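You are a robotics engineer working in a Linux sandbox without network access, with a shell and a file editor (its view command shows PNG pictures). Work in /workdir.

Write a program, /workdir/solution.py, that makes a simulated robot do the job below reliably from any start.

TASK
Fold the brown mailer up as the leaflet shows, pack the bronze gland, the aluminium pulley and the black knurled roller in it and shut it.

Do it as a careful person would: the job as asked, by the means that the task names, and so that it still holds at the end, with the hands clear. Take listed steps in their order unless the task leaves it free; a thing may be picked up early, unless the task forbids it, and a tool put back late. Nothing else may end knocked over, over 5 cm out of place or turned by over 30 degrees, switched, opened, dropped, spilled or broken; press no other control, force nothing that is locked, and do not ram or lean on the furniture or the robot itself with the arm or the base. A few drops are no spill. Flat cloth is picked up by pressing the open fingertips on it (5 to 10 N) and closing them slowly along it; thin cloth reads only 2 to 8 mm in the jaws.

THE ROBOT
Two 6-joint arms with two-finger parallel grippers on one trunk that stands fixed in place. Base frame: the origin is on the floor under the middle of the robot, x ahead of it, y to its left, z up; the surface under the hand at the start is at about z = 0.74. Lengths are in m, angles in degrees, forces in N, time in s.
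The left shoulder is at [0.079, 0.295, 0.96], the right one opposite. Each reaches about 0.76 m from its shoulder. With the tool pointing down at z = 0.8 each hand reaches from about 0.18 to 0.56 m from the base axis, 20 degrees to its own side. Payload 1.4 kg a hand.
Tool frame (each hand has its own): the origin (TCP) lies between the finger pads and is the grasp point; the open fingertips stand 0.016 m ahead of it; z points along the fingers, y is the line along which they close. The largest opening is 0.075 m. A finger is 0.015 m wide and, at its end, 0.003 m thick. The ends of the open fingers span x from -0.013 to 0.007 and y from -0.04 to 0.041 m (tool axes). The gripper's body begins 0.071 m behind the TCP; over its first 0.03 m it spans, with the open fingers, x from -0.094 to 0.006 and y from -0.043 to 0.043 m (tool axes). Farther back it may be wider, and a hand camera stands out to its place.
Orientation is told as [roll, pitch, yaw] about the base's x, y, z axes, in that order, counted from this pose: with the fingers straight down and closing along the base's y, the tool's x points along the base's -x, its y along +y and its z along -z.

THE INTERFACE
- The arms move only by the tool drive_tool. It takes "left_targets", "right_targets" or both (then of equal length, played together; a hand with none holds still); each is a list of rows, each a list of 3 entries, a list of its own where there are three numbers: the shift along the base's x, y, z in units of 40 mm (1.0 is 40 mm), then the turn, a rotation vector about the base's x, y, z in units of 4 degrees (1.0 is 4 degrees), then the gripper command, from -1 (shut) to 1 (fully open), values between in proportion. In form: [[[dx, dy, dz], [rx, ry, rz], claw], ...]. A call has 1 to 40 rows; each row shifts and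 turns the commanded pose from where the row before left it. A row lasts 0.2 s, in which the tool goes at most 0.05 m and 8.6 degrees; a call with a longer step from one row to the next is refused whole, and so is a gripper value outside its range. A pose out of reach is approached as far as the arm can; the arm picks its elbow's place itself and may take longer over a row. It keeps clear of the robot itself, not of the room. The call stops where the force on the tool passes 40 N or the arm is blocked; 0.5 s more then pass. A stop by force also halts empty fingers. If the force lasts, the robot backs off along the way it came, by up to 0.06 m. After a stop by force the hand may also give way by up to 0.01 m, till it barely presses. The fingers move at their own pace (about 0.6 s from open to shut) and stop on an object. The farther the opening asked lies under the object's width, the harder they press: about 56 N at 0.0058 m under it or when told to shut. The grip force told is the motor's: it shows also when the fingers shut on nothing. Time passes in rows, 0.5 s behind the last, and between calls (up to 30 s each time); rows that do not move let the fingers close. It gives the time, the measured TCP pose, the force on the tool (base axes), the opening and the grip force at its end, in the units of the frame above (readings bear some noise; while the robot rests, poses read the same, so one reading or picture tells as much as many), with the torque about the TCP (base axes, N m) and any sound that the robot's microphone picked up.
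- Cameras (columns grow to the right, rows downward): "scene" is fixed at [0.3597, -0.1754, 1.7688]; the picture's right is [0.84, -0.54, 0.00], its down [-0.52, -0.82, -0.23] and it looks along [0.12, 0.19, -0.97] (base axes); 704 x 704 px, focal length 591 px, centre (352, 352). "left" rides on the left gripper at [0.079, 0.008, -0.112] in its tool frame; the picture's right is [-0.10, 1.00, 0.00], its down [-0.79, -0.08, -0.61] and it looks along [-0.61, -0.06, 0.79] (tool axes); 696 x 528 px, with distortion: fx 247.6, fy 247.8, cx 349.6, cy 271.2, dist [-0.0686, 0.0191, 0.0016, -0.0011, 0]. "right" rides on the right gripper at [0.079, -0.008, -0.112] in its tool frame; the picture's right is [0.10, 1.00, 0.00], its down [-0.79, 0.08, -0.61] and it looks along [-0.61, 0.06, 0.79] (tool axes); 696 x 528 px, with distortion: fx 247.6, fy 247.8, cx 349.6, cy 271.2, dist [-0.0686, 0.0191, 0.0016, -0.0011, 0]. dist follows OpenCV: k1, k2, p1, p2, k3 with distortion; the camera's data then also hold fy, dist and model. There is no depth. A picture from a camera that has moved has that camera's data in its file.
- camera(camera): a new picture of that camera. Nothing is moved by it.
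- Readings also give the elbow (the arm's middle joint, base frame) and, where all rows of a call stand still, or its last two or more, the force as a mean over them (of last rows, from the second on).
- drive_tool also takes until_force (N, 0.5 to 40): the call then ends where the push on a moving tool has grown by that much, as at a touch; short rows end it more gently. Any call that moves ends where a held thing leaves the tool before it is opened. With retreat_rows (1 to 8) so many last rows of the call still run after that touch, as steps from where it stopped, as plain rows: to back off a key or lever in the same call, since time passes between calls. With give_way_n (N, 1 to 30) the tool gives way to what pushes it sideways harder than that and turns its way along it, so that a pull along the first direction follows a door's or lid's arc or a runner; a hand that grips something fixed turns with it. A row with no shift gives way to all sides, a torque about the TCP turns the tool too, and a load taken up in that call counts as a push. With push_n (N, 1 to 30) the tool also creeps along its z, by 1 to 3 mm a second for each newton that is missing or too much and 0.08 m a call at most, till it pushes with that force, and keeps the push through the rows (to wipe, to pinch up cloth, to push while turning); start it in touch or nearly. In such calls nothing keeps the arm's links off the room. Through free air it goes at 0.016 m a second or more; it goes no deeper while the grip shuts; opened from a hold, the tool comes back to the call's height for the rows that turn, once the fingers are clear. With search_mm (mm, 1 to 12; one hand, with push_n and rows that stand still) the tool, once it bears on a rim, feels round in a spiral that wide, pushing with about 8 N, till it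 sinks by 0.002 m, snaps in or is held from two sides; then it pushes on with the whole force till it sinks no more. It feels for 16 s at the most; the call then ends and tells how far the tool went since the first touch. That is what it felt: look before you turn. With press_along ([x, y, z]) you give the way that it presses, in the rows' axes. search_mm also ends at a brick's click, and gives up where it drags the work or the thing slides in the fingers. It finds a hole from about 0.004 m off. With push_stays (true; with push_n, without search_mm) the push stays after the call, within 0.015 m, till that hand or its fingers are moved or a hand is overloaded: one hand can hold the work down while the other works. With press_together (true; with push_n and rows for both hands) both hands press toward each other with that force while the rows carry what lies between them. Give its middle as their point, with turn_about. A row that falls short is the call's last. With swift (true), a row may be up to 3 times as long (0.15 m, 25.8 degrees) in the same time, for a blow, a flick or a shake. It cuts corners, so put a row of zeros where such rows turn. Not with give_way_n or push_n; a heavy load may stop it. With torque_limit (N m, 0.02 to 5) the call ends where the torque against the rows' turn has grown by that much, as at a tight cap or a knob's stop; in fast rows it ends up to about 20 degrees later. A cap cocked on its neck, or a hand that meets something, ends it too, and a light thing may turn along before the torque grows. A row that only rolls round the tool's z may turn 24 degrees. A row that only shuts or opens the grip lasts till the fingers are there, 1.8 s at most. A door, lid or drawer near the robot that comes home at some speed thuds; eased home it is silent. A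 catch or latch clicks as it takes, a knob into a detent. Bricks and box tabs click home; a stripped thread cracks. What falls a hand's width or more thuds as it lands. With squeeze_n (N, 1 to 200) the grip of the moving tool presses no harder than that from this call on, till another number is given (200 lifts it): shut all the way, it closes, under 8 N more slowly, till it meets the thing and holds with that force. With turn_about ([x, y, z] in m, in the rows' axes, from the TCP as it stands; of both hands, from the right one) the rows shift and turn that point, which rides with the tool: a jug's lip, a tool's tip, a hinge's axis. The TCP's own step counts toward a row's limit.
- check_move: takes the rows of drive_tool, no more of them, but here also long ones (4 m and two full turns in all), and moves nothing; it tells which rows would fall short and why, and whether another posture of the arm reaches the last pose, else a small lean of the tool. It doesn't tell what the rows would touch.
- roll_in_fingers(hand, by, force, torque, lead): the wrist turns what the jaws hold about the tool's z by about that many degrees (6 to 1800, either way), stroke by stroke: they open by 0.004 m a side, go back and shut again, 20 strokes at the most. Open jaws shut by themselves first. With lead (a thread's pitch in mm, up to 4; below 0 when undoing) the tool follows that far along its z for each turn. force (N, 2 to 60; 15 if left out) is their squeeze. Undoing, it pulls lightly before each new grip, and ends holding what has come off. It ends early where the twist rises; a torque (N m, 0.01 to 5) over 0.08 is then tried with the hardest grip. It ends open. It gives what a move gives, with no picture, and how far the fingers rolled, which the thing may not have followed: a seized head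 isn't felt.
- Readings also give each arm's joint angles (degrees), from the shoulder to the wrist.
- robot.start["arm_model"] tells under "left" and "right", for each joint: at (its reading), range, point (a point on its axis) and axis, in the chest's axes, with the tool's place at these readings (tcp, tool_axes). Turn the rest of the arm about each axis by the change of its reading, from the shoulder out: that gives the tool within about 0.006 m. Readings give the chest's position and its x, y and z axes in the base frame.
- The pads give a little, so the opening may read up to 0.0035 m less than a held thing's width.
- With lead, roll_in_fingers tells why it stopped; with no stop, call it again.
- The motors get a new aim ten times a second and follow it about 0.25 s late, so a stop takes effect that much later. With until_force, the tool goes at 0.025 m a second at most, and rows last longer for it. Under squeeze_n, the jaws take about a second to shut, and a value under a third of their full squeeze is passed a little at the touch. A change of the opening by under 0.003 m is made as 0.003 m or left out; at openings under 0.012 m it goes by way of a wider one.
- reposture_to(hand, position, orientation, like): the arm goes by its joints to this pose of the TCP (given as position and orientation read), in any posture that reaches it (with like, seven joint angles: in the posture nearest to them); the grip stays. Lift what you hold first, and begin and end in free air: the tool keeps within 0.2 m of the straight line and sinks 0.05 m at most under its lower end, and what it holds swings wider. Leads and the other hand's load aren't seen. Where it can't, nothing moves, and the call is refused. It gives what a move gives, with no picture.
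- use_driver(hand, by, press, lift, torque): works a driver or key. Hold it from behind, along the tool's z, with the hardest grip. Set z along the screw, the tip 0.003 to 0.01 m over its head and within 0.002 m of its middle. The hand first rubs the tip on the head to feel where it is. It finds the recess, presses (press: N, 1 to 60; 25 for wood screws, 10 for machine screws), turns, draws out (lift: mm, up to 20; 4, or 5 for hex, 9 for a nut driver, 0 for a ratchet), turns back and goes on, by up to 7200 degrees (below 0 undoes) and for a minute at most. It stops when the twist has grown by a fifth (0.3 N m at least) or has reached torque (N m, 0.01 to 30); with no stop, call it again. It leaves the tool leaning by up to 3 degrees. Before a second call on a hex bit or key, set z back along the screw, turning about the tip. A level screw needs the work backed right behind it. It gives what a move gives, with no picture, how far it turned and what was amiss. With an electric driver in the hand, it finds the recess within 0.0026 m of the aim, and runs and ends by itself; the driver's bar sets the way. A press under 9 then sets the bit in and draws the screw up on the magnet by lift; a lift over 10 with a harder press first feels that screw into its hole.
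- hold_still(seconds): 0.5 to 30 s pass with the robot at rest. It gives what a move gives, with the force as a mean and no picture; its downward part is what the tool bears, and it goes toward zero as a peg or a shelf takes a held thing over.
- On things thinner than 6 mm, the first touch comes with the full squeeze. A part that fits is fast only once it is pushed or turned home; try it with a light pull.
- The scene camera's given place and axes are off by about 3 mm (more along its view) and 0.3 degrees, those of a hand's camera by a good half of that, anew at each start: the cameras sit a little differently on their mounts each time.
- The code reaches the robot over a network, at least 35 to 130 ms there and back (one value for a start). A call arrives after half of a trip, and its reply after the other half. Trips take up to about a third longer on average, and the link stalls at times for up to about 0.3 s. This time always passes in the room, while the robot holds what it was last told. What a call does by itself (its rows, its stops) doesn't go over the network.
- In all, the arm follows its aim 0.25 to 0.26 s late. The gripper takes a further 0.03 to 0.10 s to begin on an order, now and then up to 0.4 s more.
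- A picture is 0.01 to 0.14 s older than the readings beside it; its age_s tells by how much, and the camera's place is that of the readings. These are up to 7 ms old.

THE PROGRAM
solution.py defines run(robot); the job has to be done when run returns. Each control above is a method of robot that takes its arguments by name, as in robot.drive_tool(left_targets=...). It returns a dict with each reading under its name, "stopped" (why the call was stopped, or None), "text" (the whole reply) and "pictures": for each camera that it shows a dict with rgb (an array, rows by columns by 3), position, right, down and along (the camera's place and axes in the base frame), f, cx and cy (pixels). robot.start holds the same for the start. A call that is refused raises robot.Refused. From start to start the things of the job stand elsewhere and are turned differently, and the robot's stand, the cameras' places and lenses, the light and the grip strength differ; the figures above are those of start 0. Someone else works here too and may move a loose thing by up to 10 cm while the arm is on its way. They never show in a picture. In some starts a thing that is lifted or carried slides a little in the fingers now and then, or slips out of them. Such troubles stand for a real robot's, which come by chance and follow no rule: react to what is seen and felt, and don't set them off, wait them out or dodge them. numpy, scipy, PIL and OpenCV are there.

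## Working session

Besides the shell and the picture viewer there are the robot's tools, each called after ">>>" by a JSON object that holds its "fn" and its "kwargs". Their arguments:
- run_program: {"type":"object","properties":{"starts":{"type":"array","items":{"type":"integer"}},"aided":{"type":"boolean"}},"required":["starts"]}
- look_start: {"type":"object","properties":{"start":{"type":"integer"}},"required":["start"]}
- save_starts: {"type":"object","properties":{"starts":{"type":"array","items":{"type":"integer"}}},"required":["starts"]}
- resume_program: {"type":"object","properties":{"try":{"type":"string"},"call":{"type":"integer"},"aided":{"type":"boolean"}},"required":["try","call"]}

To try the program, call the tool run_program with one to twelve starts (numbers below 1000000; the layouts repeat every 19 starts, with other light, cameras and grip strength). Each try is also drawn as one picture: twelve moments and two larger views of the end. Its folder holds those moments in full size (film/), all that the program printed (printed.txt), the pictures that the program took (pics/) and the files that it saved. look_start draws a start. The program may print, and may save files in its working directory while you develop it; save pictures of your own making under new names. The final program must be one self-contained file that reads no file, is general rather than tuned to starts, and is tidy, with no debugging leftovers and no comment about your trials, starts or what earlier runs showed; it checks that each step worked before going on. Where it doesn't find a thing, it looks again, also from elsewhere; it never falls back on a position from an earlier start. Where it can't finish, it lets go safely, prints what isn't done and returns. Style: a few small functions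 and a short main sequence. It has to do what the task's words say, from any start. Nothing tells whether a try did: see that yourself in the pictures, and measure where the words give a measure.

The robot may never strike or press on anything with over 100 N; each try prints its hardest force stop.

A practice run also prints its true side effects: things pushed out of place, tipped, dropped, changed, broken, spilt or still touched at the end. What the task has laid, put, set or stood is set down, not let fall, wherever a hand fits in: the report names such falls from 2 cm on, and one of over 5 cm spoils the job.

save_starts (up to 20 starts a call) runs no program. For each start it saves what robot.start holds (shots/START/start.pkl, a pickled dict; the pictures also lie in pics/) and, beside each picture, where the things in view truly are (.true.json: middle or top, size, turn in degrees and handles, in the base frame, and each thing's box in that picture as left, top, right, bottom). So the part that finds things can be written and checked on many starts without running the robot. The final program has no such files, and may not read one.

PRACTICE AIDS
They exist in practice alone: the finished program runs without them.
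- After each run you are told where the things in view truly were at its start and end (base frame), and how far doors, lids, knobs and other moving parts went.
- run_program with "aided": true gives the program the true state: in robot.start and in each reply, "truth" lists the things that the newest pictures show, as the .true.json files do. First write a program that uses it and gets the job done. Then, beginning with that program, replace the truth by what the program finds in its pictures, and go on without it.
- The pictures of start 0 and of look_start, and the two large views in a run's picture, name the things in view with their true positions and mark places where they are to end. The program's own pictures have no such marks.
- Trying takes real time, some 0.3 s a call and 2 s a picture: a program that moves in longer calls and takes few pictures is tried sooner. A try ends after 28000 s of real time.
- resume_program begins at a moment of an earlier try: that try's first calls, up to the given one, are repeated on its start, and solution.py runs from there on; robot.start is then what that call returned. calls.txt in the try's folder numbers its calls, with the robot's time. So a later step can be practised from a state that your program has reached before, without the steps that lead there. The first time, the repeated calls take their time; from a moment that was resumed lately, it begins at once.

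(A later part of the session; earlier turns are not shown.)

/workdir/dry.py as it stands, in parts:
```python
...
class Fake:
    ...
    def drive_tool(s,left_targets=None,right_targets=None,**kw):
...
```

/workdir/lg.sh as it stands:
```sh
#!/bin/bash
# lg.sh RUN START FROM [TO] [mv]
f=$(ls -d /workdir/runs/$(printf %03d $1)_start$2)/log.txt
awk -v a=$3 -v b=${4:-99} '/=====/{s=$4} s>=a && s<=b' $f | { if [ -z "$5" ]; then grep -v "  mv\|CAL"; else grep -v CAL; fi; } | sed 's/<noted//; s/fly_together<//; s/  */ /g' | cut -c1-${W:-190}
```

>>> {"fn": "run_program", "kwargs": {"starts": [107,229,272,274,215,266,270,251], "aided": true}}

```text
start 107: the program ran to its end; ended at 888 s after 642 calls; force stops 0; side effects: none; picture: runs/106_start107/film.png
truly, at the start (base frame, m): brown mailer middle [0.475, 0.013, 0.741], turned 62.0 degrees; bronze gland middle [0.477, 0.348, 0.748], turned 8.0 degrees; brown mailer inside top [0.471, 0.014, 0.743], turned 62.0 degrees; aluminium pulley middle [0.478, 0.263, 0.748], turned 91.0 degrees; black knurled roller middle [0.646, -0.256, 0.748], turned -87.0 degrees; brown mailer left lid wing middle [0.27, -0.006, 0.741], turned to 0.0 degrees (shut 90.0, open 0.0); brown mailer lid middle [0.322, 0.092, 0.741], turned to -0.0 degrees (shut 90.0, open 0.0); brown mailer tuck flap middle [0.249, 0.13, 0.741], turned to -0.0 degrees (shut 90.0, open 0.0); brown mailer left back ear middle [0.344, -0.053, 0.741], turned to 0.0 degrees (shut 90.0, open 0.0); brown mailer right lid wing middle [0.373, 0.191, 0.741], turned to 0.0 degrees (shut 90.0, open 0.0); brown mailer back wall middle [0.398, 0.053, 0.741], turned to -0.0 degrees (shut 90.0, open 0.0); brown mailer left inner wall middle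 [0.381, -0.168, 0.741], turned to 0.0 degrees (shut 90.0, open 0.0); brown mailer left wall top middle [0.397, -0.136, 0.741], turned to 0.0 degrees (shut 90.0, open 0.0); brown mailer left outer wall middle [0.414, -0.104, 0.741], turned to -0.0 degrees (shut 90.0, open 0.0); brown mailer right back ear middle [0.454, 0.158, 0.741], turned to 0.0 degrees (shut 90.0, open 0.0); brown mailer left front ear middle [0.496, -0.132, 0.741], turned to -0.0 degrees (shut 90.0, open 0.0)
truly, at the end (base frame, m): brown mailer left wall top middle [0.406, 0.102, 0.808], turned to 80.1 degrees (shut 90.0, open 0.0); brown mailer right wall top middle [0.41, -0.088, 0.808], turned to 90.4 degrees (shut 90.0, open 0.0); brown mailer left outer wall middle [0.406, 0.105, 0.775], turned to 89.7 degrees (shut 90.0, open 0.0); brown mailer left inner wall middle [0.406, 0.098, 0.776], turned to 99.2 degrees (shut 90.0, open 0.0); brown mailer right outer wall middle [0.41, -0.092, 0.775], turned to 89.6 degrees (shut 90.0, open 0.0); brown mailer right inner wall middle [0.41, -0.085, 0.775], turned to 89.0 degrees (shut 90.0, open 0.0); brown mailer right lid wing middle [0.411, -0.075, 0.781], turned to 103.2 degrees (shut 90.0, open 0.0); brown mailer lid middle [0.408, 0.007, 0.805], turned to 91.4 degrees (shut 90.0, open 0.0); brown mailer front wall middle [0.354, 0.005, 0.774], turned to 89.2 degrees (shut 90.0, open 0.0); brown mailer tuck flap middle [0.357, 0.006, 0.773], turned to 88.2 degrees (shut 90.0, open 0.0); brown mailer back wall middle [0.461, 0.008, 0.775], turned to 91.1 degrees (shut 90.0, open 0.0)
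truly, parts that move: brown mailer left lid wing turns from 90 (shut) to 0 (open) degrees: 0 at the start, 0 to 172 on the way, 103.1 at the end; brown mailer lid turns from 90 (shut) to 0 (open) degrees: -0 at the start, -5.9 to 91.4 on the way, 91.4 at the end; brown mailer tuck flap turns from 90 (shut) to 0 (open) degrees: -0 at the start, -0 to 127.4 on the way, 88.2 at the end; brown mailer left back ear turns from 90 (shut) to 0 (open) degrees: 0 at the start, -74.8 to 168.3 on the way, 89.6 at the end; brown mailer right lid wing turns from 90 (shut) to 0 (open) degrees: 0 at the start, 0 to 172 on the way, 103.2 at the end; brown mailer back wall turns from 90 (shut) to 0 (open) degrees: -0 at the start, -0 to 161.3 on the way, 91.1 at the end; brown mailer left inner wall turns from 90 (shut) to 0 (open) degrees: 0 at the start, 0 to 110.8 on the way, 99.2 at the end; brown mailer left wall top turns from 90 (shut) to 0 (open) degrees: 0 at the start, 0 to 98.8 on the way, 80.1 at the end
ALL DONE
t 888

start 229: the program ran to its end; ended at 871 s after 617 calls; force stops 0; side effects: none; picture: runs/106_start229/film.png
truly, at the start (base frame, m): brown mailer middle [0.4, -0.045, 0.741], turned -100.0 degrees; bronze gland middle [0.366, 0.366, 0.748], turned -113.0 degrees; brown mailer inside top [0.404, -0.046, 0.743], turned -100.0 degrees; aluminium pulley middle [0.541, 0.176, 0.748], turned -103.0 degrees; black knurled roller middle [0.541, -0.247, 0.748], turned -36.0 degrees; brown mailer right outer wall middle [0.378, -0.175, 0.741], turned to -0.0 degrees (shut 90.0, open 0.0); brown mailer right wall top middle [0.372, -0.211, 0.741], turned to 0.0 degrees (shut 90.0, open 0.0); brown mailer right front ear middle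 [0.296, -0.148, 0.741], turned to -0.0 degrees (shut 90.0, open 0.0); brown mailer right inner wall middle [0.367, -0.246, 0.741], turned to 0.0 degrees (shut 90.0, open 0.0); brown mailer right back ear middle [0.465, -0.177, 0.741], turned to 0.0 degrees (shut 90.0, open 0.0); brown mailer front wall middle [0.315, -0.031, 0.741], turned to 0.0 degrees (shut 90.0, open 0.0); brown mailer back wall middle [0.486, -0.06, 0.741], turned to -0.0 degrees (shut 90.0, open 0.0); brown mailer left front ear middle [0.335, 0.086, 0.741], turned to -0.0 degrees (shut 90.0, open 0.0); brown mailer right lid wing middle [0.552, -0.184, 0.741], turned to 0.0 degrees (shut 90.0, open 0.0); brown mailer left wall top middle [0.428, 0.12, 0.741], turned to 0.0 degrees (shut 90.0, open 0.0); brown mailer left outer wall middle [0.422, 0.084, 0.741], turned to -0.0 degrees (shut 90.0, open 0.0)
truly, at the end (base frame, m): brown mailer left wall top middle [0.415, 0.102, 0.808], turned to 80.3 degrees (shut 90.0, open 0.0); brown mailer right wall top middle [0.416, -0.089, 0.808], turned to 90.1 degrees (shut 90.0, open 0.0); brown mailer left outer wall middle [0.415, 0.105, 0.775], turned to 89.7 degrees (shut 90.0, open 0.0); brown mailer left inner wall middle [0.415, 0.098, 0.776], turned to 98.9 degrees (shut 90.0, open 0.0); brown mailer left lid wing middle [0.416, 0.087, 0.783], turned to 105.0 degrees (shut 90.0, open 0.0); brown mailer right outer wall middle [0.416, -0.092, 0.775], turned to 89.6 degrees (shut 90.0, open 0.0); brown mailer right inner wall middle [0.416, -0.085, 0.775], turned to 89.3 degrees (shut 90.0, open 0.0); brown mailer right lid wing middle [0.417, -0.075, 0.783], turned to 103.3 degrees (shut 90.0, open 0.0); brown mailer lid middle [0.416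, 0.006, 0.806], turned to 90.1 degrees (shut 90.0, open 0.0); brown mailer tuck flap middle [0.364, 0.006, 0.776], turned to 89.6 degrees (shut 90.0, open 0.0); brown mailer front wall middle [0.361, 0.006, 0.774], turned to 89.2 degrees (shut 90.0, open 0.0)
truly, parts that move: brown mailer right outer wall turns from 90 (shut) to 0 (open) degrees: -0 at the start, -0 to 90.5 on the way, 89.6 at the end; brown mailer right wall top turns from 90 (shut) to 0 (open) degrees: 0 at the start, -0.3 to 98.8 on the way, 90.1 at the end; brown mailer right front ear turns from 90 (shut) to 0 (open) degrees: -0 at the start, -16.4 to 160.9 on the way, 89.5 at the end; brown mailer right inner wall turns from 90 (shut) to 0 (open) degrees: 0 at the start, 0 to 110.8 on the way, 89.3 at the end; brown mailer right back ear turns from 90 (shut) to 0 (open) degrees: 0 at the start, -72.9 to 170.9 on the way, 89.5 at the end; brown mailer front wall turns from 90 (shut) to 0 (open) degrees: 0 at the start, 0 to 142.4 on the way, 89.2 at the end; brown mailer back wall turns from 90 (shut) to 0 (open) degrees: -0 at the start, -0 to 160.7 on the way, 91.1 at the end; brown mailer left front ear turns from 90 (shut) to 0 (open) degrees: -0 at the start, -16.4 to 164.1 on the way, 89.5 at the end
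ALL DONE
t 870

start 272: the program ran to its end; ended at 911 s after 654 calls; force stops 1, the hardest at 40 N; side effects: none; picture: runs/106_start272/film.png
truly, at the start (base frame, m): brown mailer middle [0.525, 0.049, 0.741], turned 106.0 degrees; bronze gland middle [0.621, 0.323, 0.748], turned -28.0 degrees; brown mailer inside top [0.521, 0.048, 0.743], turned 106.0 degrees; aluminium pulley middle [0.325, 0.308, 0.748], turned -28.0 degrees; black knurled roller middle [0.372, -0.167, 0.748], turned 91.0 degrees; brown mailer tuck flap middle [0.281, -0.022, 0.741], turned to -0.0 degrees (shut 90.0, open 0.0); brown mailer lid middle [0.359, 0.001, 0.741], turned to -0.0 degrees (shut 90.0, open 0.0); brown mailer left lid wing middle [0.39, -0.106, 0.741], turned to 0.0 degrees (shut 90.0, open 0.0); brown mailer right lid wing middle [0.328, 0.108, 0.741], turned to 0.0 degrees (shut 90.0, open 0.0); brown mailer back wall middle [0.441, 0.025, 0.741], turned to -0.0 degrees (shut 90.0, open 0.0); brown mailer left back ear middle [0.476, -0.089, 0.741], turned to 0.0 degrees (shut 90.0, open 0.0); brown mailer right back ear middle [0.409, 0.139, 0.741], turned to 0.0 degrees (shut 90.0, open 0.0); brown mailer left outer wall middle [0.561, -0.077, 0.741], turned to -0.0 degrees (shut 90.0, open 0.0); brown mailer left wall top middle [0.572, -0.112, 0.741], turned to 0.0 degrees (shut 90.0, open 0.0); brown mailer right outer wall middle [0.488, 0.175, 0.741], turned to -0.0 degrees (shut 90.0, open 0.0); brown mailer left inner wall middle [0.582, -0.146, 0.741], turned to 0.0 degrees (shut 90.0, open 0.0)
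truly, at the end (base frame, m): brown mailer left wall top middle [0.415, 0.1, 0.808], turned to 80.2 degrees (shut 90.0, open 0.0); brown mailer left outer wall middle [0.415, 0.104, 0.775], turned to 89.7 degrees (shut 90.0, open 0.0); brown mailer right wall top middle [0.422, -0.09, 0.808], turned to 90.0 degrees (shut 90.0, open 0.0); brown mailer left inner wall middle [0.415, 0.097, 0.776], turned to 99.1 degrees (shut 90.0, open 0.0); brown mailer left lid wing middle [0.416, 0.086, 0.783], turned to 104.3 degrees (shut 90.0, open 0.0); brown mailer right outer wall middle [0.422, -0.093, 0.775], turned to 89.6 degrees (shut 90.0, open 0.0); brown mailer right inner wall middle [0.421, -0.086, 0.775], turned to 89.4 degrees (shut 90.0, open 0.0); brown mailer right lid wing middle [0.422, -0.076, 0.783], turned to 103.3 degrees (shut 90.0, open 0.0); brown mailer lid middle [0.418, 0.005, 0.807], turned to 89.9 degrees (shut 90.0, open 0.0); brown mailer tuck flap middle [0.367, 0.003, 0.776], turned to 89.8 degrees (shut 90.0, open 0.0); brown mailer front wall middle [0.364, 0.003, 0.774], turned to 89.2 degrees (shut 90.0, open 0.0)
truly, parts that move: brown mailer tuck flap turns from 90 (shut) to 0 (open) degrees: -0 at the start, -0 to 128.2 on the way, 89.8 at the end; brown mailer lid turns from 90 (shut) to 0 (open) degrees: -0 at the start, -5.3 to 89.9 on the way, 89.9 at the end; brown mailer left lid wing turns from 90 (shut) to 0 (open) degrees: 0 at the start, -3.6 to 172 on the way, 104.3 at the end; brown mailer right lid wing turns from 90 (shut) to 0 (open) degrees: 0 at the start, 0 to 172 on the way, 103.3 at the end; brown mailer back wall turns from 90 (shut) to 0 (open) degrees: -0 at the start, -0 to 160.7 on the way, 91.1 at the end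; brown mailer left back ear turns from 90 (shut) to 0 (open) degrees: 0 at the start, -72.9 to 172 on the way, 89.5 at the end; brown mailer right back ear turns from 90 (shut) to 0 (open) degrees: 0 at the start, -72.9 to 170.2 on the way, 89.5 at the end; brown mailer left outer wall turns from 90 (shut) to 0 (open) degrees: -0 at the start, -0 to 90.5 on the way, 89.7 at the end
t640 15 pack the bronze gland: stopped in row 1 (left hand): the force on the tool passed its limit at 40 N (the readings
ALL DONE
t 910

start 274: the program ran to its end; ended at 867 s after 622 calls; force stops 0; side effects: none; picture: runs/106_start274/film.png
truly, at the start (base frame, m): brown mailer middle [0.358, -0.08, 0.741], turned -30.0 degrees; bronze gland middle [0.319, 0.351, 0.748], turned -176.0 degrees; brown mailer inside top [0.36, -0.076, 0.743], turned -30.0 degrees; aluminium pulley middle [0.505, 0.363, 0.748], turned -73.0 degrees; black knurled roller middle [0.428, -0.306, 0.748], turned 133.0 degrees; brown mailer left lid wing middle [0.348, 0.125, 0.741], turned to 0.0 degrees (shut 90.0, open 0.0); brown mailer front wall middle [0.315, -0.155, 0.741], turned to 0.0 degrees (shut 90.0, open 0.0); brown mailer left outer wall middle [0.244, -0.014, 0.741], turned to -0.0 degrees (shut 90.0, open 0.0); brown mailer back wall middle [0.402, -0.004, 0.741], turned to -0.0 degrees (shut 90.0, open 0.0); brown mailer left front ear middle [0.212, -0.094, 0.741], turned to -0.0 degrees (shut 90.0, open 0.0); brown mailer left back ear middle [0.298, 0.054, 0.741], turned to 0.0 degrees (shut 90.0, open 0.0); brown mailer left wall top middle [0.213, 0.004, 0.741], turned to -0.0 degrees (shut 90.0, open 0.0); brown mailer tuck flap middle [0.485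, 0.14, 0.741], turned to -0.0 degrees (shut 90.0, open 0.0); brown mailer lid middle [0.444, 0.07, 0.741], turned to -0.0 degrees (shut 90.0, open 0.0); brown mailer left inner wall middle [0.182, 0.022, 0.741], turned to -0.0 degrees (shut 90.0, open 0.0); brown mailer right outer wall middle [0.472, -0.146, 0.741], turned to -0.0 degrees (shut 90.0, open 0.0)
truly, at the end (base frame, m): brown mailer left wall top middle [0.408, 0.102, 0.808], turned to 80.1 degrees (shut 90.0, open 0.0); brown mailer right wall top middle [0.403, -0.088, 0.808], turned to 89.1 degrees (shut 90.0, open 0.0); brown mailer left outer wall middle [0.408, 0.105, 0.775], turned to 89.7 degrees (shut 90.0, open 0.0); brown mailer left inner wall middle [0.408, 0.098, 0.776], turned to 99.1 degrees (shut 90.0, open 0.0); brown mailer left lid wing middle [0.409, 0.087, 0.783], turned to 104.9 degrees (shut 90.0, open 0.0); brown mailer right outer wall middle [0.403, -0.092, 0.775], turned to 89.6 degrees (shut 90.0, open 0.0); brown mailer right inner wall middle [0.403, -0.085, 0.775], turned to 90.3 degrees (shut 90.0, open 0.0); brown mailer right lid wing middle [0.404, -0.075, 0.783], turned to 103.3 degrees (shut 90.0, open 0.0); brown mailer lid middle [0.406, 0.007, 0.806], turned to 90.1 degrees (shut 90.0, open 0.0); brown mailer tuck flap middle [0.354, 0.008, 0.776], turned to 89.6 degrees (shut 90.0, open 0.0); brown mailer front wall middle [0.351, 0.008, 0.774], turned to 89.2 degrees (shut 90.0, open 0.0); leaflet middle [0.774, 0.066, 0.873], turned -78.0 degrees
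truly, parts that move: brown mailer left lid wing turns from 90 (shut) to 0 (open) degrees: 0 at the start, -3 to 172 on the way, 104.9 at the end; brown mailer front wall turns from 90 (shut) to 0 (open) degrees: 0 at the start, 0 to 139.9 on the way, 89.2 at the end; brown mailer left outer wall turns from 90 (shut) to 0 (open) degrees: -0 at the start, -0 to 90.6 on the way, 89.7 at the end; brown mailer back wall turns from 90 (shut) to 0 (open) degrees: -0 at the start, -0 to 159.9 on the way, 91.1 at the end; brown mailer left front ear turns from 90 (shut) to 0 (open) degrees: -0 at the start, -10.3 to 166.2 on the way, 89.7 at the end; brown mailer left back ear turns from 90 (shut) to 0 (open) degrees: 0 at the start, -70 to 172 on the way, 89.8 at the end; brown mailer left wall top turns from 90 (shut) to 0 (open) degrees: -0 at the start, -0.2 to 98.6 on the way, 80.1 at the end; brown mailer tuck flap turns from 90 (shut) to 0 (open) degrees: -0 at the start, -0 to 125.8 on the way, 89.6 at the end
ALL DONE
t 867

start 215: the program ran to its end; ended at 877 s after 609 calls; force stops 0; side effects: none; picture: runs/106_start215/film.png
truly, at the start (base frame, m): brown mailer middle [0.525, 0.049, 0.741], turned 106.0 degrees; bronze gland middle [0.621, 0.323, 0.748], turned -28.0 degrees; brown mailer inside top [0.521, 0.048, 0.743], turned 106.0 degrees; aluminium pulley middle [0.325, 0.307, 0.748], turned -28.0 degrees; black knurled roller middle [0.372, -0.167, 0.748], turned 91.0 degrees; brown mailer left lid wing middle [0.39, -0.106, 0.741], turned to 0.0 degrees (shut 90.0, open 0.0); brown mailer tuck flap middle [0.281, -0.022, 0.741], turned to -0.0 degrees (shut 90.0, open 0.0); brown mailer lid middle [0.359, 0.001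, 0.741], turned to -0.0 degrees (shut 90.0, open 0.0); brown mailer left back ear middle [0.476, -0.089, 0.741], turned to 0.0 degrees (shut 90.0, open 0.0); brown mailer back wall middle [0.441, 0.025, 0.741], turned to -0.0 degrees (shut 90.0, open 0.0); brown mailer right lid wing middle [0.328, 0.108, 0.741], turned to 0.0 degrees (shut 90.0, open 0.0); brown mailer right back ear middle [0.409, 0.139, 0.741], turned to 0.0 degrees (shut 90.0, open 0.0); brown mailer left outer wall middle [0.561, -0.077, 0.741], turned to -0.0 degrees (shut 90.0, open 0.0); brown mailer left wall top middle [0.572, -0.112, 0.741], turned to 0.0 degrees (shut 90.0, open 0.0); brown mailer left inner wall middle [0.582, -0.147, 0.741], turned to 0.0 degrees (shut 90.0, open 0.0); brown mailer right wall top middle [0.478, 0.21, 0.741], turned to 0.0 degrees (shut 90.0, open 0.0)
truly, at the end (base frame, m): brown mailer middle [0.414, -0.001, 0.741], turned -90.0 degrees; brown mailer right wall top middle [0.414, -0.097, 0.808], turned to 90.3 degrees (shut 90.0, open 0.0); brown mailer left wall top middle [0.414, 0.094, 0.808], turned to 80.5 degrees (shut 90.0, open 0.0); brown mailer right outer wall middle [0.414, -0.1, 0.775], turned to 89.6 degrees (shut 90.0, open 0.0); brown mailer left outer wall middle [0.414, 0.097, 0.775], turned to 89.7 degrees (shut 90.0, open 0.0); brown mailer right inner wall middle [0.414, -0.093, 0.775], turned to 89.1 degrees (shut 90.0, open 0.0); brown mailer left inner wall middle [0.414, 0.09, 0.776], turned to 98.8 degrees (shut 90.0, open 0.0); brown mailer right lid wing middle [0.415, -0.083, 0.781], turned to 103.3 degrees (shut 90.0, open 0.0); brown mailer lid middle [0.414, -0.001, 0.805], turned to 91.4 degrees (shut 90.0, open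 0.0); brown mailer front wall middle [0.36, -0.001, 0.774], turned to 89.2 degrees (shut 90.0, open 0.0); brown mailer tuck flap middle [0.363, -0.001, 0.773], turned to 88.2 degrees (shut 90.0, open 0.0); brown mailer back wall middle [0.467, -0.001, 0.775], turned to 91.1 degrees (shut 90.0, open 0.0)
truly, parts that move: brown mailer left lid wing turns from 90 (shut) to 0 (open) degrees: 0 at the start, -3 to 172 on the way, 103.2 at the end; brown mailer tuck flap turns from 90 (shut) to 0 (open) degrees: -0 at the start, -0 to 131.3 on the way, 88.2 at the end; brown mailer lid turns from 90 (shut) to 0 (open) degrees: -0 at the start, -5.4 to 91.4 on the way, 91.4 at the end; brown mailer left back ear turns from 90 (shut) to 0 (open) degrees: 0 at the start, -73.5 to 172 on the way, 89.5 at the end; brown mailer back wall turns from 90 (shut) to 0 (open) degrees: -0 at the start, -0 to 160.9 on the way, 91.1 at the end; brown mailer right lid wing turns from 90 (shut) to 0 (open) degrees: 0 at the start, 0 to 172 on the way, 103.3 at the end; brown mailer right back ear turns from 90 (shut) to 0 (open) degrees: 0 at the start, -73.5 to 169.8 on the way, 89.5 at the end; brown mailer left outer wall turns from 90 (shut) to 0 (open) degrees: -0 at the start, -0 to 90.5 on the way, 89.7 at the end
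ALL DONE
t 877

start 266: the program ran to its end; ended at 952 s after 637 calls; force stops 0; side effects: none; picture: runs/106_start266/film.png
truly, at the start (base frame, m): brown mailer middle [0.438, 0.074, 0.741], turned -60.0 degrees; bronze gland middle [0.469, 0.304, 0.748], turned 146.0 degrees; brown mailer inside top [0.442, 0.076, 0.743], turned -60.0 degrees; aluminium pulley middle [0.77, 0.261, 0.748], turned 176.0 degrees; black knurled roller middle [0.632, -0.307, 0.748], turned 83.0 degrees; brown mailer left wall top middle [0.354, 0.22, 0.741], turned to 0.0 degrees (shut 90.0, open 0.0); brown mailer left inner wall middle [0.336, 0.25, 0.741], turned to 0.0 degrees (shut 90.0, open 0.0); brown mailer left outer wall middle [0.372, 0.188, 0.741], turned to -0.0 degrees (shut 90.0, open 0.0); brown mailer left front ear middle [0.305, 0.134, 0.741], turned to -0.0 degrees (shut 90.0, open 0.0); brown mailer left back ear middle [0.453, 0.22, 0.741], turned to 0.0 degrees (shut 90.0, open 0.0); brown mailer front wall middle [0.363, 0.031, 0.741], turned to 0.0 degrees (shut 90.0, open 0.0); brown mailer right front ear middle [0.423, -0.072, 0.741], turned to -0.0 degrees (shut 90.0, open 0.0); brown mailer left lid wing middle [0.532, 0.257, 0.741], turned to 0.0 degrees (shut 90.0, open 0.0); brown mailer back wall middle [0.514, 0.118, 0.741], turned to -0.0 degrees (shut 90.0, open 0.0); brown mailer right outer wall middle [0.504, -0.04, 0.741], turned to -0.0 degrees (shut 90.0, open 0.0); brown mailer right wall top middle [0.522, -0.071, 0.741], turned to 0.0 degrees (shut 90.0, open 0.0)
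truly, at the end (base frame, m): brown mailer middle [0.403, 0.002, 0.741], turned -89.0 degrees; brown mailer right wall top middle [0.405, -0.093, 0.808], turned to 89.1 degrees (shut 90.0, open 0.0); brown mailer left wall top middle [0.401, 0.097, 0.808], turned to 81.0 degrees (shut 90.0, open 0.0); brown mailer right outer wall middle [0.406, -0.097, 0.775], turned to 89.6 degrees (shut 90.0, open 0.0); brown mailer left outer wall middle [0.401, 0.1, 0.775], turned to 89.6 degrees (shut 90.0, open 0.0); brown mailer right inner wall middle [0.405, -0.089, 0.775], turned to 90.3 degrees (shut 90.0, open 0.0); brown mailer left inner wall middle [0.401, 0.093, 0.776], turned to 98.3 degrees (shut 90.0, open 0.0); brown mailer right lid wing middle [0.407, -0.079, 0.781], turned to 103.2 degrees (shut 90.0, open 0.0); brown mailer lid middle [0.403, 0.002, 0.805], turned to 91.4 degrees (shut 90.0, open 0.0); brown mailer front wall middle [0.349, 0.001, 0.774], turned to 89.2 degrees (shut 90.0, open 0.0); brown mailer back wall middle [0.457, 0.003, 0.775], turned to 91.2 degrees (shut 90.0, open 0.0)
truly, parts that move: brown mailer left wall top turns from 90 (shut) to 0 (open) degrees: 0 at the start, 0 to 98.8 on the way, 81 at the end; brown mailer left inner wall turns from 90 (shut) to 0 (open) degrees: 0 at the start, 0 to 110.9 on the way, 98.3 at the end; brown mailer left outer wall turns from 90 (shut) to 0 (open) degrees: -0 at the start, -0 to 90.5 on the way, 89.6 at the end; brown mailer left front ear turns from 90 (shut) to 0 (open) degrees: -0 at the start, -13.4 to 163.1 on the way, 89.5 at the end; brown mailer left back ear turns from 90 (shut) to 0 (open) degrees: 0 at the start, -67.6 to 170.2 on the way, 89.5 at the end; brown mailer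 front wall turns from 90 (shut) to 0 (open) degrees: 0 at the start, 0 to 141.4 on the way, 89.2 at the end; brown mailer right front ear turns from 90 (shut) to 0 (open) degrees: -0 at the start, -13.4 to 167 on the way, 89.7 at the end; brown mailer left lid wing turns from 90 (shut) to 0 (open) degrees: 0 at the start, -2.8 to 172 on the way, 103.2 at the end
ALL DONE
t 951

start 270: the program ran to its end; ended at 927 s after 654 calls; force stops 0; side effects: none; picture: runs/106_start270/film.png
truly, at the start (base frame, m): brown mailer middle [0.5, -0.004, 0.741], turned 35.0 degrees; bronze gland middle [0.38, 0.416, 0.748], turned 142.0 degrees; brown mailer inside top [0.497, 0.0, 0.743], turned 35.0 degrees; aluminium pulley middle [0.486, 0.318, 0.748], turned -1.0 degrees; black knurled roller middle [0.382, -0.178, 0.748], turned -124.0 degrees; brown mailer left back ear middle [0.353, -0.001, 0.741], turned to 0.0 degrees (shut 90.0, open 0.0); brown mailer left inner wall middle [0.332, -0.12, 0.741], turned to 0.0 degrees (shut 90.0, open 0.0); brown mailer left wall top middle [0.362, -0.099, 0.741], turned to 0.0 degrees (shut 90.0, open 0.0); brown mailer left lid wing middle [0.31, 0.075, 0.741], turned to 0.0 degrees (shut 90.0, open 0.0); brown mailer left outer wall middle [0.391, -0.079, 0.741], turned to -0.0 degrees (shut 90.0, open 0.0); brown mailer tuck flap middle [0.355, 0.205, 0.741], turned to -0.0 degrees (shut 90.0, open 0.0); brown mailer lid middle [0.401, 0.138, 0.741], turned to -0.0 degrees (shut 90.0, open 0.0); brown mailer left front ear middle [0.451, -0.142, 0.741], turned to -0.0 degrees (shut 90.0, open 0.0); brown mailer back wall middle [0.45, 0.068, 0.741], turned to -0.0 degrees (shut 90.0, open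 0.0); brown mailer right lid wing middle [0.493, 0.201, 0.741], turned to 0.0 degrees (shut 90.0, open 0.0); brown mailer right back ear middle [0.549, 0.134, 0.741], turned to 0.0 degrees (shut 90.0, open 0.0)
truly, at the end (base frame, m): brown mailer middle [0.403, 0.01, 0.741], turned -87.0 degrees; brown mailer left wall top middle [0.398, 0.105, 0.808], turned to 80.1 degrees (shut 90.0, open 0.0); brown mailer left outer wall middle [0.398, 0.109, 0.775], turned to 89.7 degrees (shut 90.0, open 0.0); brown mailer right wall top middle [0.407, -0.085, 0.808], turned to 89.6 degrees (shut 90.0, open 0.0); brown mailer left inner wall middle [0.398, 0.102, 0.776], turned to 99.2 degrees (shut 90.0, open 0.0); brown mailer left lid wing middle [0.4, 0.091, 0.783], turned to 104.4 degrees (shut 90.0, open 0.0); brown mailer right outer wall middle [0.407, -0.088, 0.775], turned to 89.6 degrees (shut 90.0, open 0.0); brown mailer right inner wall middle [0.407, -0.081, 0.775], turned to 89.8 degrees (shut 90.0, open 0.0); brown mailer right lid wing middle [0.407, -0.071, 0.783], turned to 103.3 degrees (shut 90.0, open 0.0); brown mailer lid middle [0.403, 0.01, 0.807], turned to 89.8 degrees (shut 90.0, open 0.0); brown mailer tuck flap middle [0.351, 0.008, 0.776], turned to 89.8 degrees (shut 90.0, open 0.0); brown mailer front wall middle [0.348, 0.008, 0.774], turned to 89.2 degrees (shut 90.0, open 0.0); brown mailer back wall middle [0.456, 0.013, 0.775], turned to 91.1 degrees (shut 90.0, open 0.0)
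truly, parts that move: brown mailer left back ear turns from 90 (shut) to 0 (open) degrees: 0 at the start, -56.2 to 171.5 on the way, 89.5 at the end; brown mailer left inner wall turns from 90 (shut) to 0 (open) degrees: 0 at the start, -0.2 to 111.4 on the way, 99.2 at the end; brown mailer left wall top turns from 90 (shut) to 0 (open) degrees: 0 at the start, -0.1 to 98.9 on the way, 80.1 at the end; brown mailer left lid wing turns from 90 (shut) to 0 (open) degrees: 0 at the start, -3.3 to 172 on the way, 104.4 at the end; brown mailer left outer wall turns from 90 (shut) to 0 (open) degrees: -0 at the start, -0 to 90.5 on the way, 89.7 at the end; brown mailer tuck flap turns from 90 (shut) to 0 (open) degrees: -0 at the start, -0 to 128.6 on the way, 89.8 at the end; brown mailer lid turns from 90 (shut) to 0 (open) degrees: -0 at the start, -3 to 89.8 on the way, 89.8 at the end; brown mailer left front ear turns from 90 (shut) to 0 (open) degrees: -0 at the start, -8.4 to 169.5 on the way, 89.5 at the end
ALL DONE
t 927

start 251: the program ran to its end; ended at 966 s after 700 calls; force stops 1, the hardest at 40 N; side effects: none; picture: runs/106_start251/film.png
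truly, at the start (base frame, m): brown mailer middle [0.5, -0.004, 0.741], turned 35.0 degrees; bronze gland middle [0.381, 0.416, 0.748], turned 142.0 degrees; brown mailer inside top [0.497, -0.001, 0.743], turned 35.0 degrees; aluminium pulley middle [0.486, 0.318, 0.748], turned -1.0 degrees; black knurled roller middle [0.382, -0.178, 0.748], turned -124.0 degrees; brown mailer tuck flap middle [0.355, 0.205, 0.741], turned to -0.0 degrees (shut 90.0, open 0.0); brown mailer left inner wall middle [0.332, -0.12, 0.741], turned to 0.0 degrees (shut 90.0, open 0.0); brown mailer left wall top middle [0.361, -0.099, 0.741], turned to 0.0 degrees (shut 90.0, open 0.0); brown mailer lid middle [0.401, 0.138, 0.741], turned to -0.0 degrees (shut 90.0, open 0.0); brown mailer left back ear middle [0.353, -0.001, 0.741], turned to 0.0 degrees (shut 90.0, open 0.0); brown mailer left outer wall middle [0.391, -0.079, 0.741], turned to -0.0 degrees (shut 90.0, open 0.0); brown mailer right lid wing middle [0.493, 0.201, 0.741], turned to 0.0 degrees (shut 90.0, open 0.0); brown mailer left lid wing middle [0.31, 0.074, 0.741], turned to 0.0 degrees (shut 90.0, open 0.0); brown mailer back wall middle [0.45, 0.068, 0.741], turned to -0.0 degrees (shut 90.0, open 0.0); brown mailer left front ear middle [0.451, -0.142, 0.741], turned to -0.0 degrees (shut 90.0, open 0.0); brown mailer right back ear middle [0.549, 0.134, 0.741], turned to 0.0 degrees (shut 90.0, open 0.0)
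truly, at the end (base frame, m): brown mailer middle [0.405, 0.016, 0.741], turned -88.0 degrees; brown mailer left wall top middle [0.401, 0.111, 0.808], turned to 80.0 degrees (shut 90.0, open 0.0); brown mailer right wall top middle [0.409, -0.079, 0.808], turned to 89.0 degrees (shut 90.0, open 0.0); brown mailer left outer wall middle [0.401, 0.114, 0.775], turned to 89.7 degrees (shut 90.0, open 0.0); brown mailer left inner wall middle [0.401, 0.107, 0.776], turned to 99.3 degrees (shut 90.0, open 0.0); brown mailer right outer wall middle [0.409, -0.083, 0.775], turned to 89.6 degrees (shut 90.0, open 0.0); brown mailer right inner wall middle [0.409, -0.076, 0.775], turned to 90.4 degrees (shut 90.0, open 0.0); brown mailer right lid wing middle [0.41, -0.065, 0.781], turned to 103.3 degrees (shut 90.0, open 0.0); brown mailer lid middle [0.405, 0.016, 0.805], turned to 91.4 degrees (shut 90.0, open 0.0); brown mailer front wall middle [0.351, 0.013, 0.774], turned to 89.2 degrees (shut 90.0, open 0.0); brown mailer tuck flap middle [0.354, 0.014, 0.773], turned to 88.2 degrees (shut 90.0, open 0.0); brown mailer back wall middle [0.458, 0.018, 0.775], turned to 91.2 degrees (shut 90.0, open 0.0)
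truly, parts that move: brown mailer tuck flap turns from 90 (shut) to 0 (open) degrees: -0 at the start, -0 to 132.4 on the way, 88.2 at the end; brown mailer left inner wall turns from 90 (shut) to 0 (open) degrees: 0 at the start, 0 to 110.7 on the way, 99.3 at the end; brown mailer left wall top turns from 90 (shut) to 0 (open) degrees: 0 at the start, -0.5 to 98.6 on the way, 80 at the end; brown mailer lid turns from 90 (shut) to 0 (open) degrees: -0 at the start, -5.3 to 91.4 on the way, 91.4 at the end; brown mailer left back ear turns from 90 (shut) to 0 (open) degrees: 0 at the start, -71 to 172 on the way, 89.5 at the end; brown mailer left outer wall turns from 90 (shut) to 0 (open) degrees: -0 at the start, -0 to 90.5 on the way, 89.7 at the end; brown mailer right lid wing turns from 90 (shut) to 0 (open) degrees: 0 at the start, 0 to 172 on the way, 103.3 at the end; brown mailer left lid wing turns from 90 (shut) to 0 (open) degrees: 0 at the start, -4.1 to 172 on the way, 103.1 at the end
t74 4 put the black knurled roller aside: stopped in row 1 (right hand): the force on the tool passed its limit at 40 N (the reading
ALL DONE
t 966
```

```bash
cd /workdir && grep -h ROOM runs/106_*/log.txt | cut -c1-100; echo; W=330 ./lg.sh 106 272 15 15 mv | head -24; echo; W=330 ./lg.sh 106 251 4 4 mv | head -24; grep ERRORS runs/106_start272/log.txt runs/106_start251/log.txt
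```

```text
[137 t166] ROOM edge 232.0 limit [896. 760. 740. 720. 696.] 
[119 t151] ROOM edge 176.0 limit [716. 708. 700. 688. 896.] 
[118 t141] ROOM edge 224.0 limit [716. 712. 832. 824. 636.] 
[123 t144] ROOM edge 232.0 limit [896. 776. 768. 760. 752.] 
[123 t167] ROOM edge 276.0 limit [784. 792. 804. 816. 896.] 
[104 t125] ROOM edge 236.0 limit [896. 896. 776. 764. 756.] 
[128 t155] ROOM edge 176.0 limit [720. 712. 700. 692. 736.] 
[116 t134] ROOM edge 180.0 limit [896. 716. 688. 664. 640.] 

[443 t613] ===== 15 pack the bronze gland 
[444 t616] mv fly l [344.9 421.1 100.2] e[1.8 0.3 4.7] 
[447 t617] PARTS see_again<pick_up bronz [387. 440.] e[-3. 11.] alumi [474. 442.] e[-4. 12.] 
[448 t620] mv fly l [390.4 441.5 24. ] e[-1.1 -1.3 0.4] 
[449 t620] mv fly l [390.4 441.5 24. ] e[-0.5 0.4 -0.7] 
[450 t624] mv move<pick_up l [390.4 441.5 2. ] e[1.8 2.3 3.1] F[ 0. 0. -3.5] a[ 0.6 -0.2 0.3] 
[451 t625] jaws l 0 -> 0.0 40.4 
[452 t627] jaws l 75.0 -> 74.0 0.1 
[453 t629] mv fly l [345. 422. 100.2] e[1.9 2.1 4.3] 
[456 t630] PARTS see_again<pick_up bronz [386. 529.] e[-2. 11.] alumi [474. 441.] e[-4. 11.] 
[457 t632] mv fly l [348.6 502.7 100.2] e[2.6 2.5 2.4] 
[460 t634] PARTS see_again<pick_up bronz [386. 529.] e[-2. 11.] alumi [474. 442.] e[-4. 12.] 
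[461 t636] mv fly l [389. 531.1 24. ] e[ 0.5 -0.6 -0.4] 
[462 t639] mv move<pick_up l [389. 531.1 2. ] e[1.3 1.6 4. ] F[ 0. 0. -3.5] a[ 0.7 -0.2 0.3] 
[463 t640] !! stopped in row 1 (left hand): the force on the tool passed its limit at 40 N (the readings are from after the stop); the commanded pose is now the measured one 
[463 t640] STOP ('left_position', [0.3847, 0.5284, 0.763]) ('left_ft_force', [0.3, -0.9, -0.2]) ('left_opening', 0.0529) ('left_joint angles', [-34.8, 28.6, 0.0, 134.7, -23.8, 90.6, -0.7]) ('right_position', [0.3751, -0.2451, 0.9157]) ('right_ft_force', [-0.3, 0.8, -0.1]) ('right_opening', 0.05) ('right_joint angles', [-5.1, 10.
[463 t640] FAILED stopped in row 1 (left hand): the force on the tool passed its limit at 40 N (the readings are from after the stop); the commanded pose is now the measured one 
[463 t640] EXC stopped in row 1 (left hand): the force on the tool passed its limit at 40 N (the readings are from after the stop); the commanded pose is now the measured one 
[464 t641] mv move<let_go l [-531.8 -6.9 7. ] e[-0.9 -0.6 0. ] 
[465 t643] jaws l 75.0 -> 74.6 0.0 
[466 t646] mv fly l [-506.5 -42.7 174.6] e[-2.6 -2. -4.7] 
[467 t646] mv move<let_go r [234.1 -39.9 161.3] e[-3.4 -2.2 -0. ] 
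[468 t648] jaws r 75.0 -> 75.0 0.2 
[469 t650] mv fly r [268.1 -57. 265. ] e[-5.3 -3.4 -4.2] 

[57 t65] ===== 4 put the black knurled roller aside 
[58 t68] mv fly r [ 383. -183. 62.] e[-0.7 0.5 1.3] 
[61 t69] PARTS see_again<pick_up black [ 383. -183.] e[ 1. -5.] 
[62 t70] mv fly r [ 383. -183. 24.] e[0.5 0.6 0.7] 
[63 t73] mv move<pick_up r [ 383. -183. 2.] e[0.8 0. 1. ] F[ 0. 0. -3.5] a[ 0.3 -0. -0. ] 
[64 t74] !! stopped in row 1 (right hand): the force on the tool passed its limit at 40 N (the readings are from after the stop); the commanded pose is now the measured one 
[64 t74] STOP ('left_position', [0.4711, 0.4466, 0.8589]) ('left_ft_force', [0.4, 0.0, 1.0]) ('left_opening', 0.0748) ('left_joint angles', [-19.4, 37.1, 0.0, 82.2, 46.9, 90.1, -2.4]) ('right_position', [0.3824, -0.1711, 0.7582]) ('right_ft_force', [-0.8, -0.1, 0.2]) ('right_opening', 0.0409) ('right_joint angles', [21.4, 40.5, 
[64 t74] FAILED stopped in row 1 (right hand): the force on the tool passed its limit at 40 N (the readings are from after the stop); the commanded pose is now the measured one 
[64 t74] EXC stopped in row 1 (right hand): the force on the tool passed its limit at 40 N (the readings are from after the stop); the commanded pose is now the measured one 
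[65 t74] mv move<let_go l [234.1 382.3 98. ] e[-0.1 -0.8 0.2] 
[66 t76] jaws l 75.0 -> 74.8 0.0 
[67 t77] mv fly l [221.9 385.7 211.8] e[ 1. -1.6 -5. ] 
[68 t78] mv move<let_go r [-194. -72.9 4.2] e[0.3 1.1 0.1] 
[69 t80] jaws r 75.0 -> 75.0 0.1 
[70 t82] mv fly r [-194.6 -73.6 190. ] e[-1.5 2. -5. ] 
[71 t84] mv stand_by l [-235. -20. 160.] e[-1.9 -0.3 6.5] r [235. -20. 160.] e[-3.1 1. 1.4] 
[75 t86] LOOK attempt<run [500.4 -9.6 34.4] [ 1.4 -4.6 0.4] sh0.95 
[76 t88] mv fly r [ 383. -183. 62.] e[1.7 1.9 4.1] 
[79 t90] PARTS see_again<pick_up black [ 382. -179.] e[ 0. -4.] 
[80 t91] mv fly r [ 382. -179. 24.] e[2.4 1. 3.8] 
[81 t92] mv fly r [ 382. -179. 24.] e[-0.6 0.4 1.2] 
[82 t94] mv move<pick_up r [ 382. -179. 2.] e[0.4 1. 1.4] F[ 0. 0. -3.5] a[-0.1 -0.1 0.2] 
[83 t96] jaws r 0 -> 41.1 55.5 
[84 t97] mv move<pick_up r [ 382. -179. 32.] e[-4.6 0. -9.5] 
runs/106_start272/log.txt:[39 t43] ERRORS [-0.  -0.3  0.8  1.3  0.4  1.2  4.8  6.7  0.6  2.9 -1.5  1.8  0.2  0.1 -0.1] [ 0.2 -0.3  0.9 -1.   0.9  1.1 -3.7  7.2  1.8 -1.8  0.4 -0.3  0.  -0.1  0. ] 
runs/106_start251/log.txt:[39 t44] ERRORS [-0.2 -0.3  0.4  3.2 -0.2  1.4 15.7 -3.4 -5.2 -1.2 -0.3 -1.6 -0.  -0.2 -0.1] [-0.9 -1.2  1.6  0.7 -1.1 -3.2  8.6 -0.7 -1.2  1.9  2.2 -0.1  0.1  0.1 -0. ] 
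```

```bash
cd /workdir && cat > solution.py <<'EOF'
def run(robot):
    for sq in (55,):
        r = robot.drive_tool(right_targets=[[[0,0,0],[0,0,0],-1]]*3, squeeze_n=sq)
        print(sq, r['stopped'], r['right_ft_force'], r['right_opening'], r['right_position'], r['right_orientation'], r['right_grip_force'])
    print(robot.start['right_position'], robot.start['right_orientation'], robot.start['right_ft_force'])
EOF
sed -n 62,66p runs/106_start251/calls.txt
```

```text
62 70.4 s drive_tool
63 72.6 s drive_tool
64 73.6 s drive_tool
65 74.3 s drive_tool
66 75.5 s drive_tool
```

>>> {"fn": "resume_program", "kwargs": {"try": "106_start251", "call": 63, "aided": true}}

```text
start 251: the program ran to its end; ended at 74 s after 1 calls; force stops 1, the hardest at 40 N; side effects: order roller is still touched; picture: runs/107_start251/film.png
truly, at the start (base frame, m): brown mailer middle [0.5, -0.004, 0.741], turned 35.0 degrees; bronze gland middle [0.381, 0.416, 0.748], turned 142.0 degrees; brown mailer inside top [0.497, -0.001, 0.743], turned 35.0 degrees; aluminium pulley middle [0.486, 0.318, 0.748], turned -1.0 degrees; black knurled roller middle [0.382, -0.178, 0.748], turned -124.0 degrees; brown mailer tuck flap middle [0.355, 0.205, 0.741], turned to -0.0 degrees (shut 90.0, open 0.0); brown mailer left inner wall middle [0.332, -0.12, 0.741], turned to 0.0 degrees (shut 90.0, open 0.0); brown mailer left wall top middle [0.361, -0.099, 0.741], turned to 0.0 degrees (shut 90.0, open 0.0); brown mailer lid middle [0.401, 0.138, 0.741], turned to -0.0 degrees (shut 90.0, open 0.0); brown mailer left back ear middle [0.353, -0.001, 0.741], turned to 0.0 degrees (shut 90.0, open 0.0); brown mailer left outer wall middle [0.391, -0.079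, 0.741], turned to -0.0 degrees (shut 90.0, open 0.0); brown mailer right lid wing middle [0.493, 0.201, 0.741], turned to 0.0 degrees (shut 90.0, open 0.0); brown mailer left lid wing middle [0.31, 0.074, 0.741], turned to 0.0 degrees (shut 90.0, open 0.0); brown mailer back wall middle [0.45, 0.068, 0.741], turned to -0.0 degrees (shut 90.0, open 0.0); brown mailer left front ear middle [0.451, -0.142, 0.741], turned to -0.0 degrees (shut 90.0, open 0.0); brown mailer right back ear middle [0.549, 0.134, 0.741], turned to 0.0 degrees (shut 90.0, open 0.0)
truly, at the end (base frame, m): brown mailer middle [0.499, -0.005, 0.742], turned 34.0 degrees; bronze gland middle [0.381, 0.416, 0.748], turned 142.0 degrees; brown mailer inside top [0.496, -0.001, 0.743], turned 34.0 degrees; aluminium pulley middle [0.476, 0.443, 0.748], turned 16.0 degrees; black knurled roller middle [0.382, -0.174, 0.748], turned -124.0 degrees; brown mailer left front ear middle [0.449, -0.142, 0.742], turned to 0.0 degrees (shut 90.0, open 0.0); brown mailer left inner wall middle [0.331, -0.12, 0.742], turned to 0.4 degrees (shut 90.0, open 0.0); brown mailer left wall top middle [0.36, -0.099, 0.742], turned to -0.4 degrees (shut 90.0, open 0.0); brown mailer left outer wall middle [0.39, -0.079, 0.742], turned to 0.0 degrees (shut 90.0, open 0.0); brown mailer left back ear middle [0.352, -0.001, 0.742], turned to 0.0 degrees (shut 90.0, open 0.0); brown mailer front wall middle [0.548, -0.076, 0.742], turned to 0.0 degrees (shut 90.0, open 0.0); brown mailer back wall middle [0.449, 0.067, 0.742], turned to -0.1 degrees (shut 90.0, open 0.0); brown mailer left lid wing middle [0.309, 0.075, 0.741], turned to 0.0 degrees (shut 90.0, open 0.0); brown mailer right lid wing middle [0.493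, 0.201, 0.742], turned to 0.0 degrees (shut 90.0, open 0.0); brown mailer tuck flap middle [0.355, 0.205, 0.742], turned to 0.0 degrees (shut 90.0, open 0.0); brown mailer right front ear middle [0.645, -0.008, 0.742], turned to 0.0 degrees (shut 90.0, open 0.0)
truly, parts that move: brown mailer tuck flap turns from 90 (shut) to 0 (open) degrees: -0 at the start, -0 to -0 on the way, 0 at the end; brown mailer left inner wall turns from 90 (shut) to 0 (open) degrees: 0 at the start, 0 to 0.4 on the way, 0.4 at the end; brown mailer left wall top turns from 90 (shut) to 0 (open) degrees: 0 at the start, -0.5 to 0 on the way, -0.4 at the end; brown mailer lid turns from 90 (shut) to 0 (open) degrees: -0 at the start, -0 to -0 on the way, -0 at the end; brown mailer left back ear turns from 90 (shut) to 0 (open) degrees: 0 at the start, 0 to 0 on the way, 0 at the end; brown mailer left outer wall turns from 90 (shut) to 0 (open) degrees: -0 at the start, -0 to -0 on the way, 0 at the end; brown mailer right lid wing turns from 90 (shut) to 0 (open) degrees: 0 at the start, 0 to 0 on the way, 0 at the end; brown mailer left lid wing turns from 90 (shut) to 0 (open) degrees: 0 at the start, 0 to 0 on the way, 0 at the end
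55 stopped in row 1 (right hand): the force on the tool passed its limit at 40 N (the readings are from after the stop); the commanded pose is now the measured one [-0.4, -0.1, 1.2] 0.0409 [0.3825, -0.1711, 0.7583] [-0.2, -1.4, 17.6] 56.5
[0.383, -0.1744, 0.7573] [-0.7, -1.3, 17.6] [0.3, -0.8, 5.0]
```

```bash
cd /workdir && cat > solution.py <<'EOF'
def run(robot):
    for sq in (20, 55):
        r = robot.drive_tool(right_targets=[[[0,0,0],[0,0,0],-1]]*3, squeeze_n=sq)
        print(sq, r['stopped'], r['right_ft_force'], r['right_opening'], r['right_position'], r['right_orientation'], r['right_grip_force'], r['time'])
EOF
```

```text
(no output)
```

>>> {"fn": "resume_program", "kwargs": {"try": "106_start251", "call": 63, "aided": true}}

```text
start 251: the program ran to its end; ended at 77 s after 2 calls; force stops 0; side effects: parts mailer left inner is still touched; order roller is still touched; picture: runs/108_start251/film.png
truly, at the start (base frame, m): brown mailer middle [0.5, -0.004, 0.741], turned 35.0 degrees; bronze gland middle [0.381, 0.416, 0.748], turned 142.0 degrees; brown mailer inside top [0.497, -0.001, 0.743], turned 35.0 degrees; aluminium pulley middle [0.486, 0.318, 0.748], turned -1.0 degrees; black knurled roller middle [0.382, -0.178, 0.748], turned -124.0 degrees; brown mailer tuck flap middle [0.355, 0.205, 0.741], turned to -0.0 degrees (shut 90.0, open 0.0); brown mailer left inner wall middle [0.332, -0.12, 0.741], turned to 0.0 degrees (shut 90.0, open 0.0); brown mailer left wall top middle [0.361, -0.099, 0.741], turned to 0.0 degrees (shut 90.0, open 0.0); brown mailer lid middle [0.401, 0.138, 0.741], turned to -0.0 degrees (shut 90.0, open 0.0); brown mailer left back ear middle [0.353, -0.001, 0.741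], turned to 0.0 degrees (shut 90.0, open 0.0); brown mailer left outer wall middle [0.391, -0.079, 0.741], turned to -0.0 degrees (shut 90.0, open 0.0); brown mailer right lid wing middle [0.493, 0.201, 0.741], turned to 0.0 degrees (shut 90.0, open 0.0); brown mailer left lid wing middle [0.31, 0.074, 0.741], turned to 0.0 degrees (shut 90.0, open 0.0); brown mailer back wall middle [0.45, 0.068, 0.741], turned to -0.0 degrees (shut 90.0, open 0.0); brown mailer left front ear middle [0.451, -0.142, 0.741], turned to -0.0 degrees (shut 90.0, open 0.0); brown mailer right back ear middle [0.549, 0.134, 0.741], turned to 0.0 degrees (shut 90.0, open 0.0)
truly, at the end (base frame, m): brown mailer middle [0.5, -0.006, 0.742], turned 35.0 degrees; bronze gland middle [0.381, 0.416, 0.748], turned 142.0 degrees; brown mailer inside top [0.497, -0.003, 0.743], turned 35.0 degrees; aluminium pulley middle [0.476, 0.443, 0.748], turned 16.0 degrees; black knurled roller middle [0.381, -0.176, 0.749], turned -123.0 degrees; brown mailer left inner wall middle [0.333, -0.123, 0.741], turned to 0.1 degrees (shut 90.0, open 0.0); brown mailer left front ear middle [0.451, -0.145, 0.742], turned to 0.0 degrees (shut 90.0, open 0.0); brown mailer left wall top middle [0.362, -0.103, 0.741], turned to -0.1 degrees (shut 90.0, open 0.0); brown mailer left outer wall middle [0.392, -0.082, 0.742], turned to -0.0 degrees (shut 90.0, open 0.0); brown mailer left back ear middle [0.353, -0.004, 0.742], turned to 0.0 degrees (shut 90.0, open 0.0); brown mailer front wall middle [0.549, -0.077, 0.742], turned to 0.0 degrees (shut 90.0, open 0.0); brown mailer back wall middle [0.45, 0.065, 0.742], turned to -0.0 degrees (shut 90.0, open 0.0); brown mailer left lid wing middle [0.309, 0.071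, 0.742], turned to 0.0 degrees (shut 90.0, open 0.0); brown mailer right lid wing middle [0.492, 0.199, 0.742], turned to 0.0 degrees (shut 90.0, open 0.0); brown mailer tuck flap middle [0.354, 0.202, 0.742], turned to 0.0 degrees (shut 90.0, open 0.0); brown mailer lid middle [0.401, 0.135, 0.742], turned to 0.0 degrees (shut 90.0, open 0.0)
truly, parts that move: brown mailer tuck flap turns from 90 (shut) to 0 (open) degrees: -0 at the start, -0 to -0 on the way, 0 at the end; brown mailer left inner wall turns from 90 (shut) to 0 (open) degrees: 0 at the start, 0 to 0.1 on the way, 0.1 at the end; brown mailer left wall top turns from 90 (shut) to 0 (open) degrees: 0 at the start, -0.1 to 0 on the way, -0.1 at the end; brown mailer lid turns from 90 (shut) to 0 (open) degrees: -0 at the start, -0 to -0 on the way, 0 at the end; brown mailer left back ear turns from 90 (shut) to 0 (open) degrees: 0 at the start, 0 to 0 on the way, 0 at the end; brown mailer left outer wall turns from 90 (shut) to 0 (open) degrees: -0 at the start, -0 to -0 on the way, -0 at the end; brown mailer right lid wing turns from 90 (shut) to 0 (open) degrees: 0 at the start, 0 to 0 on the way, 0 at the end; brown mailer left lid wing turns from 90 (shut) to 0 (open) degrees: 0 at the start, 0 to 0 on the way, 0 at the end
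20 None [0.0, -0.5, 5.7] 0.0418 [0.3824, -0.1719, 0.7575] [-0.1, -1.4, 17.9] 17.2 76.3
55 None [0.8, 0.3, 4.9] 0.0414 [0.3825, -0.1722, 0.7576] [-0.1, -1.4, 17.9] 53.2 77.5
```

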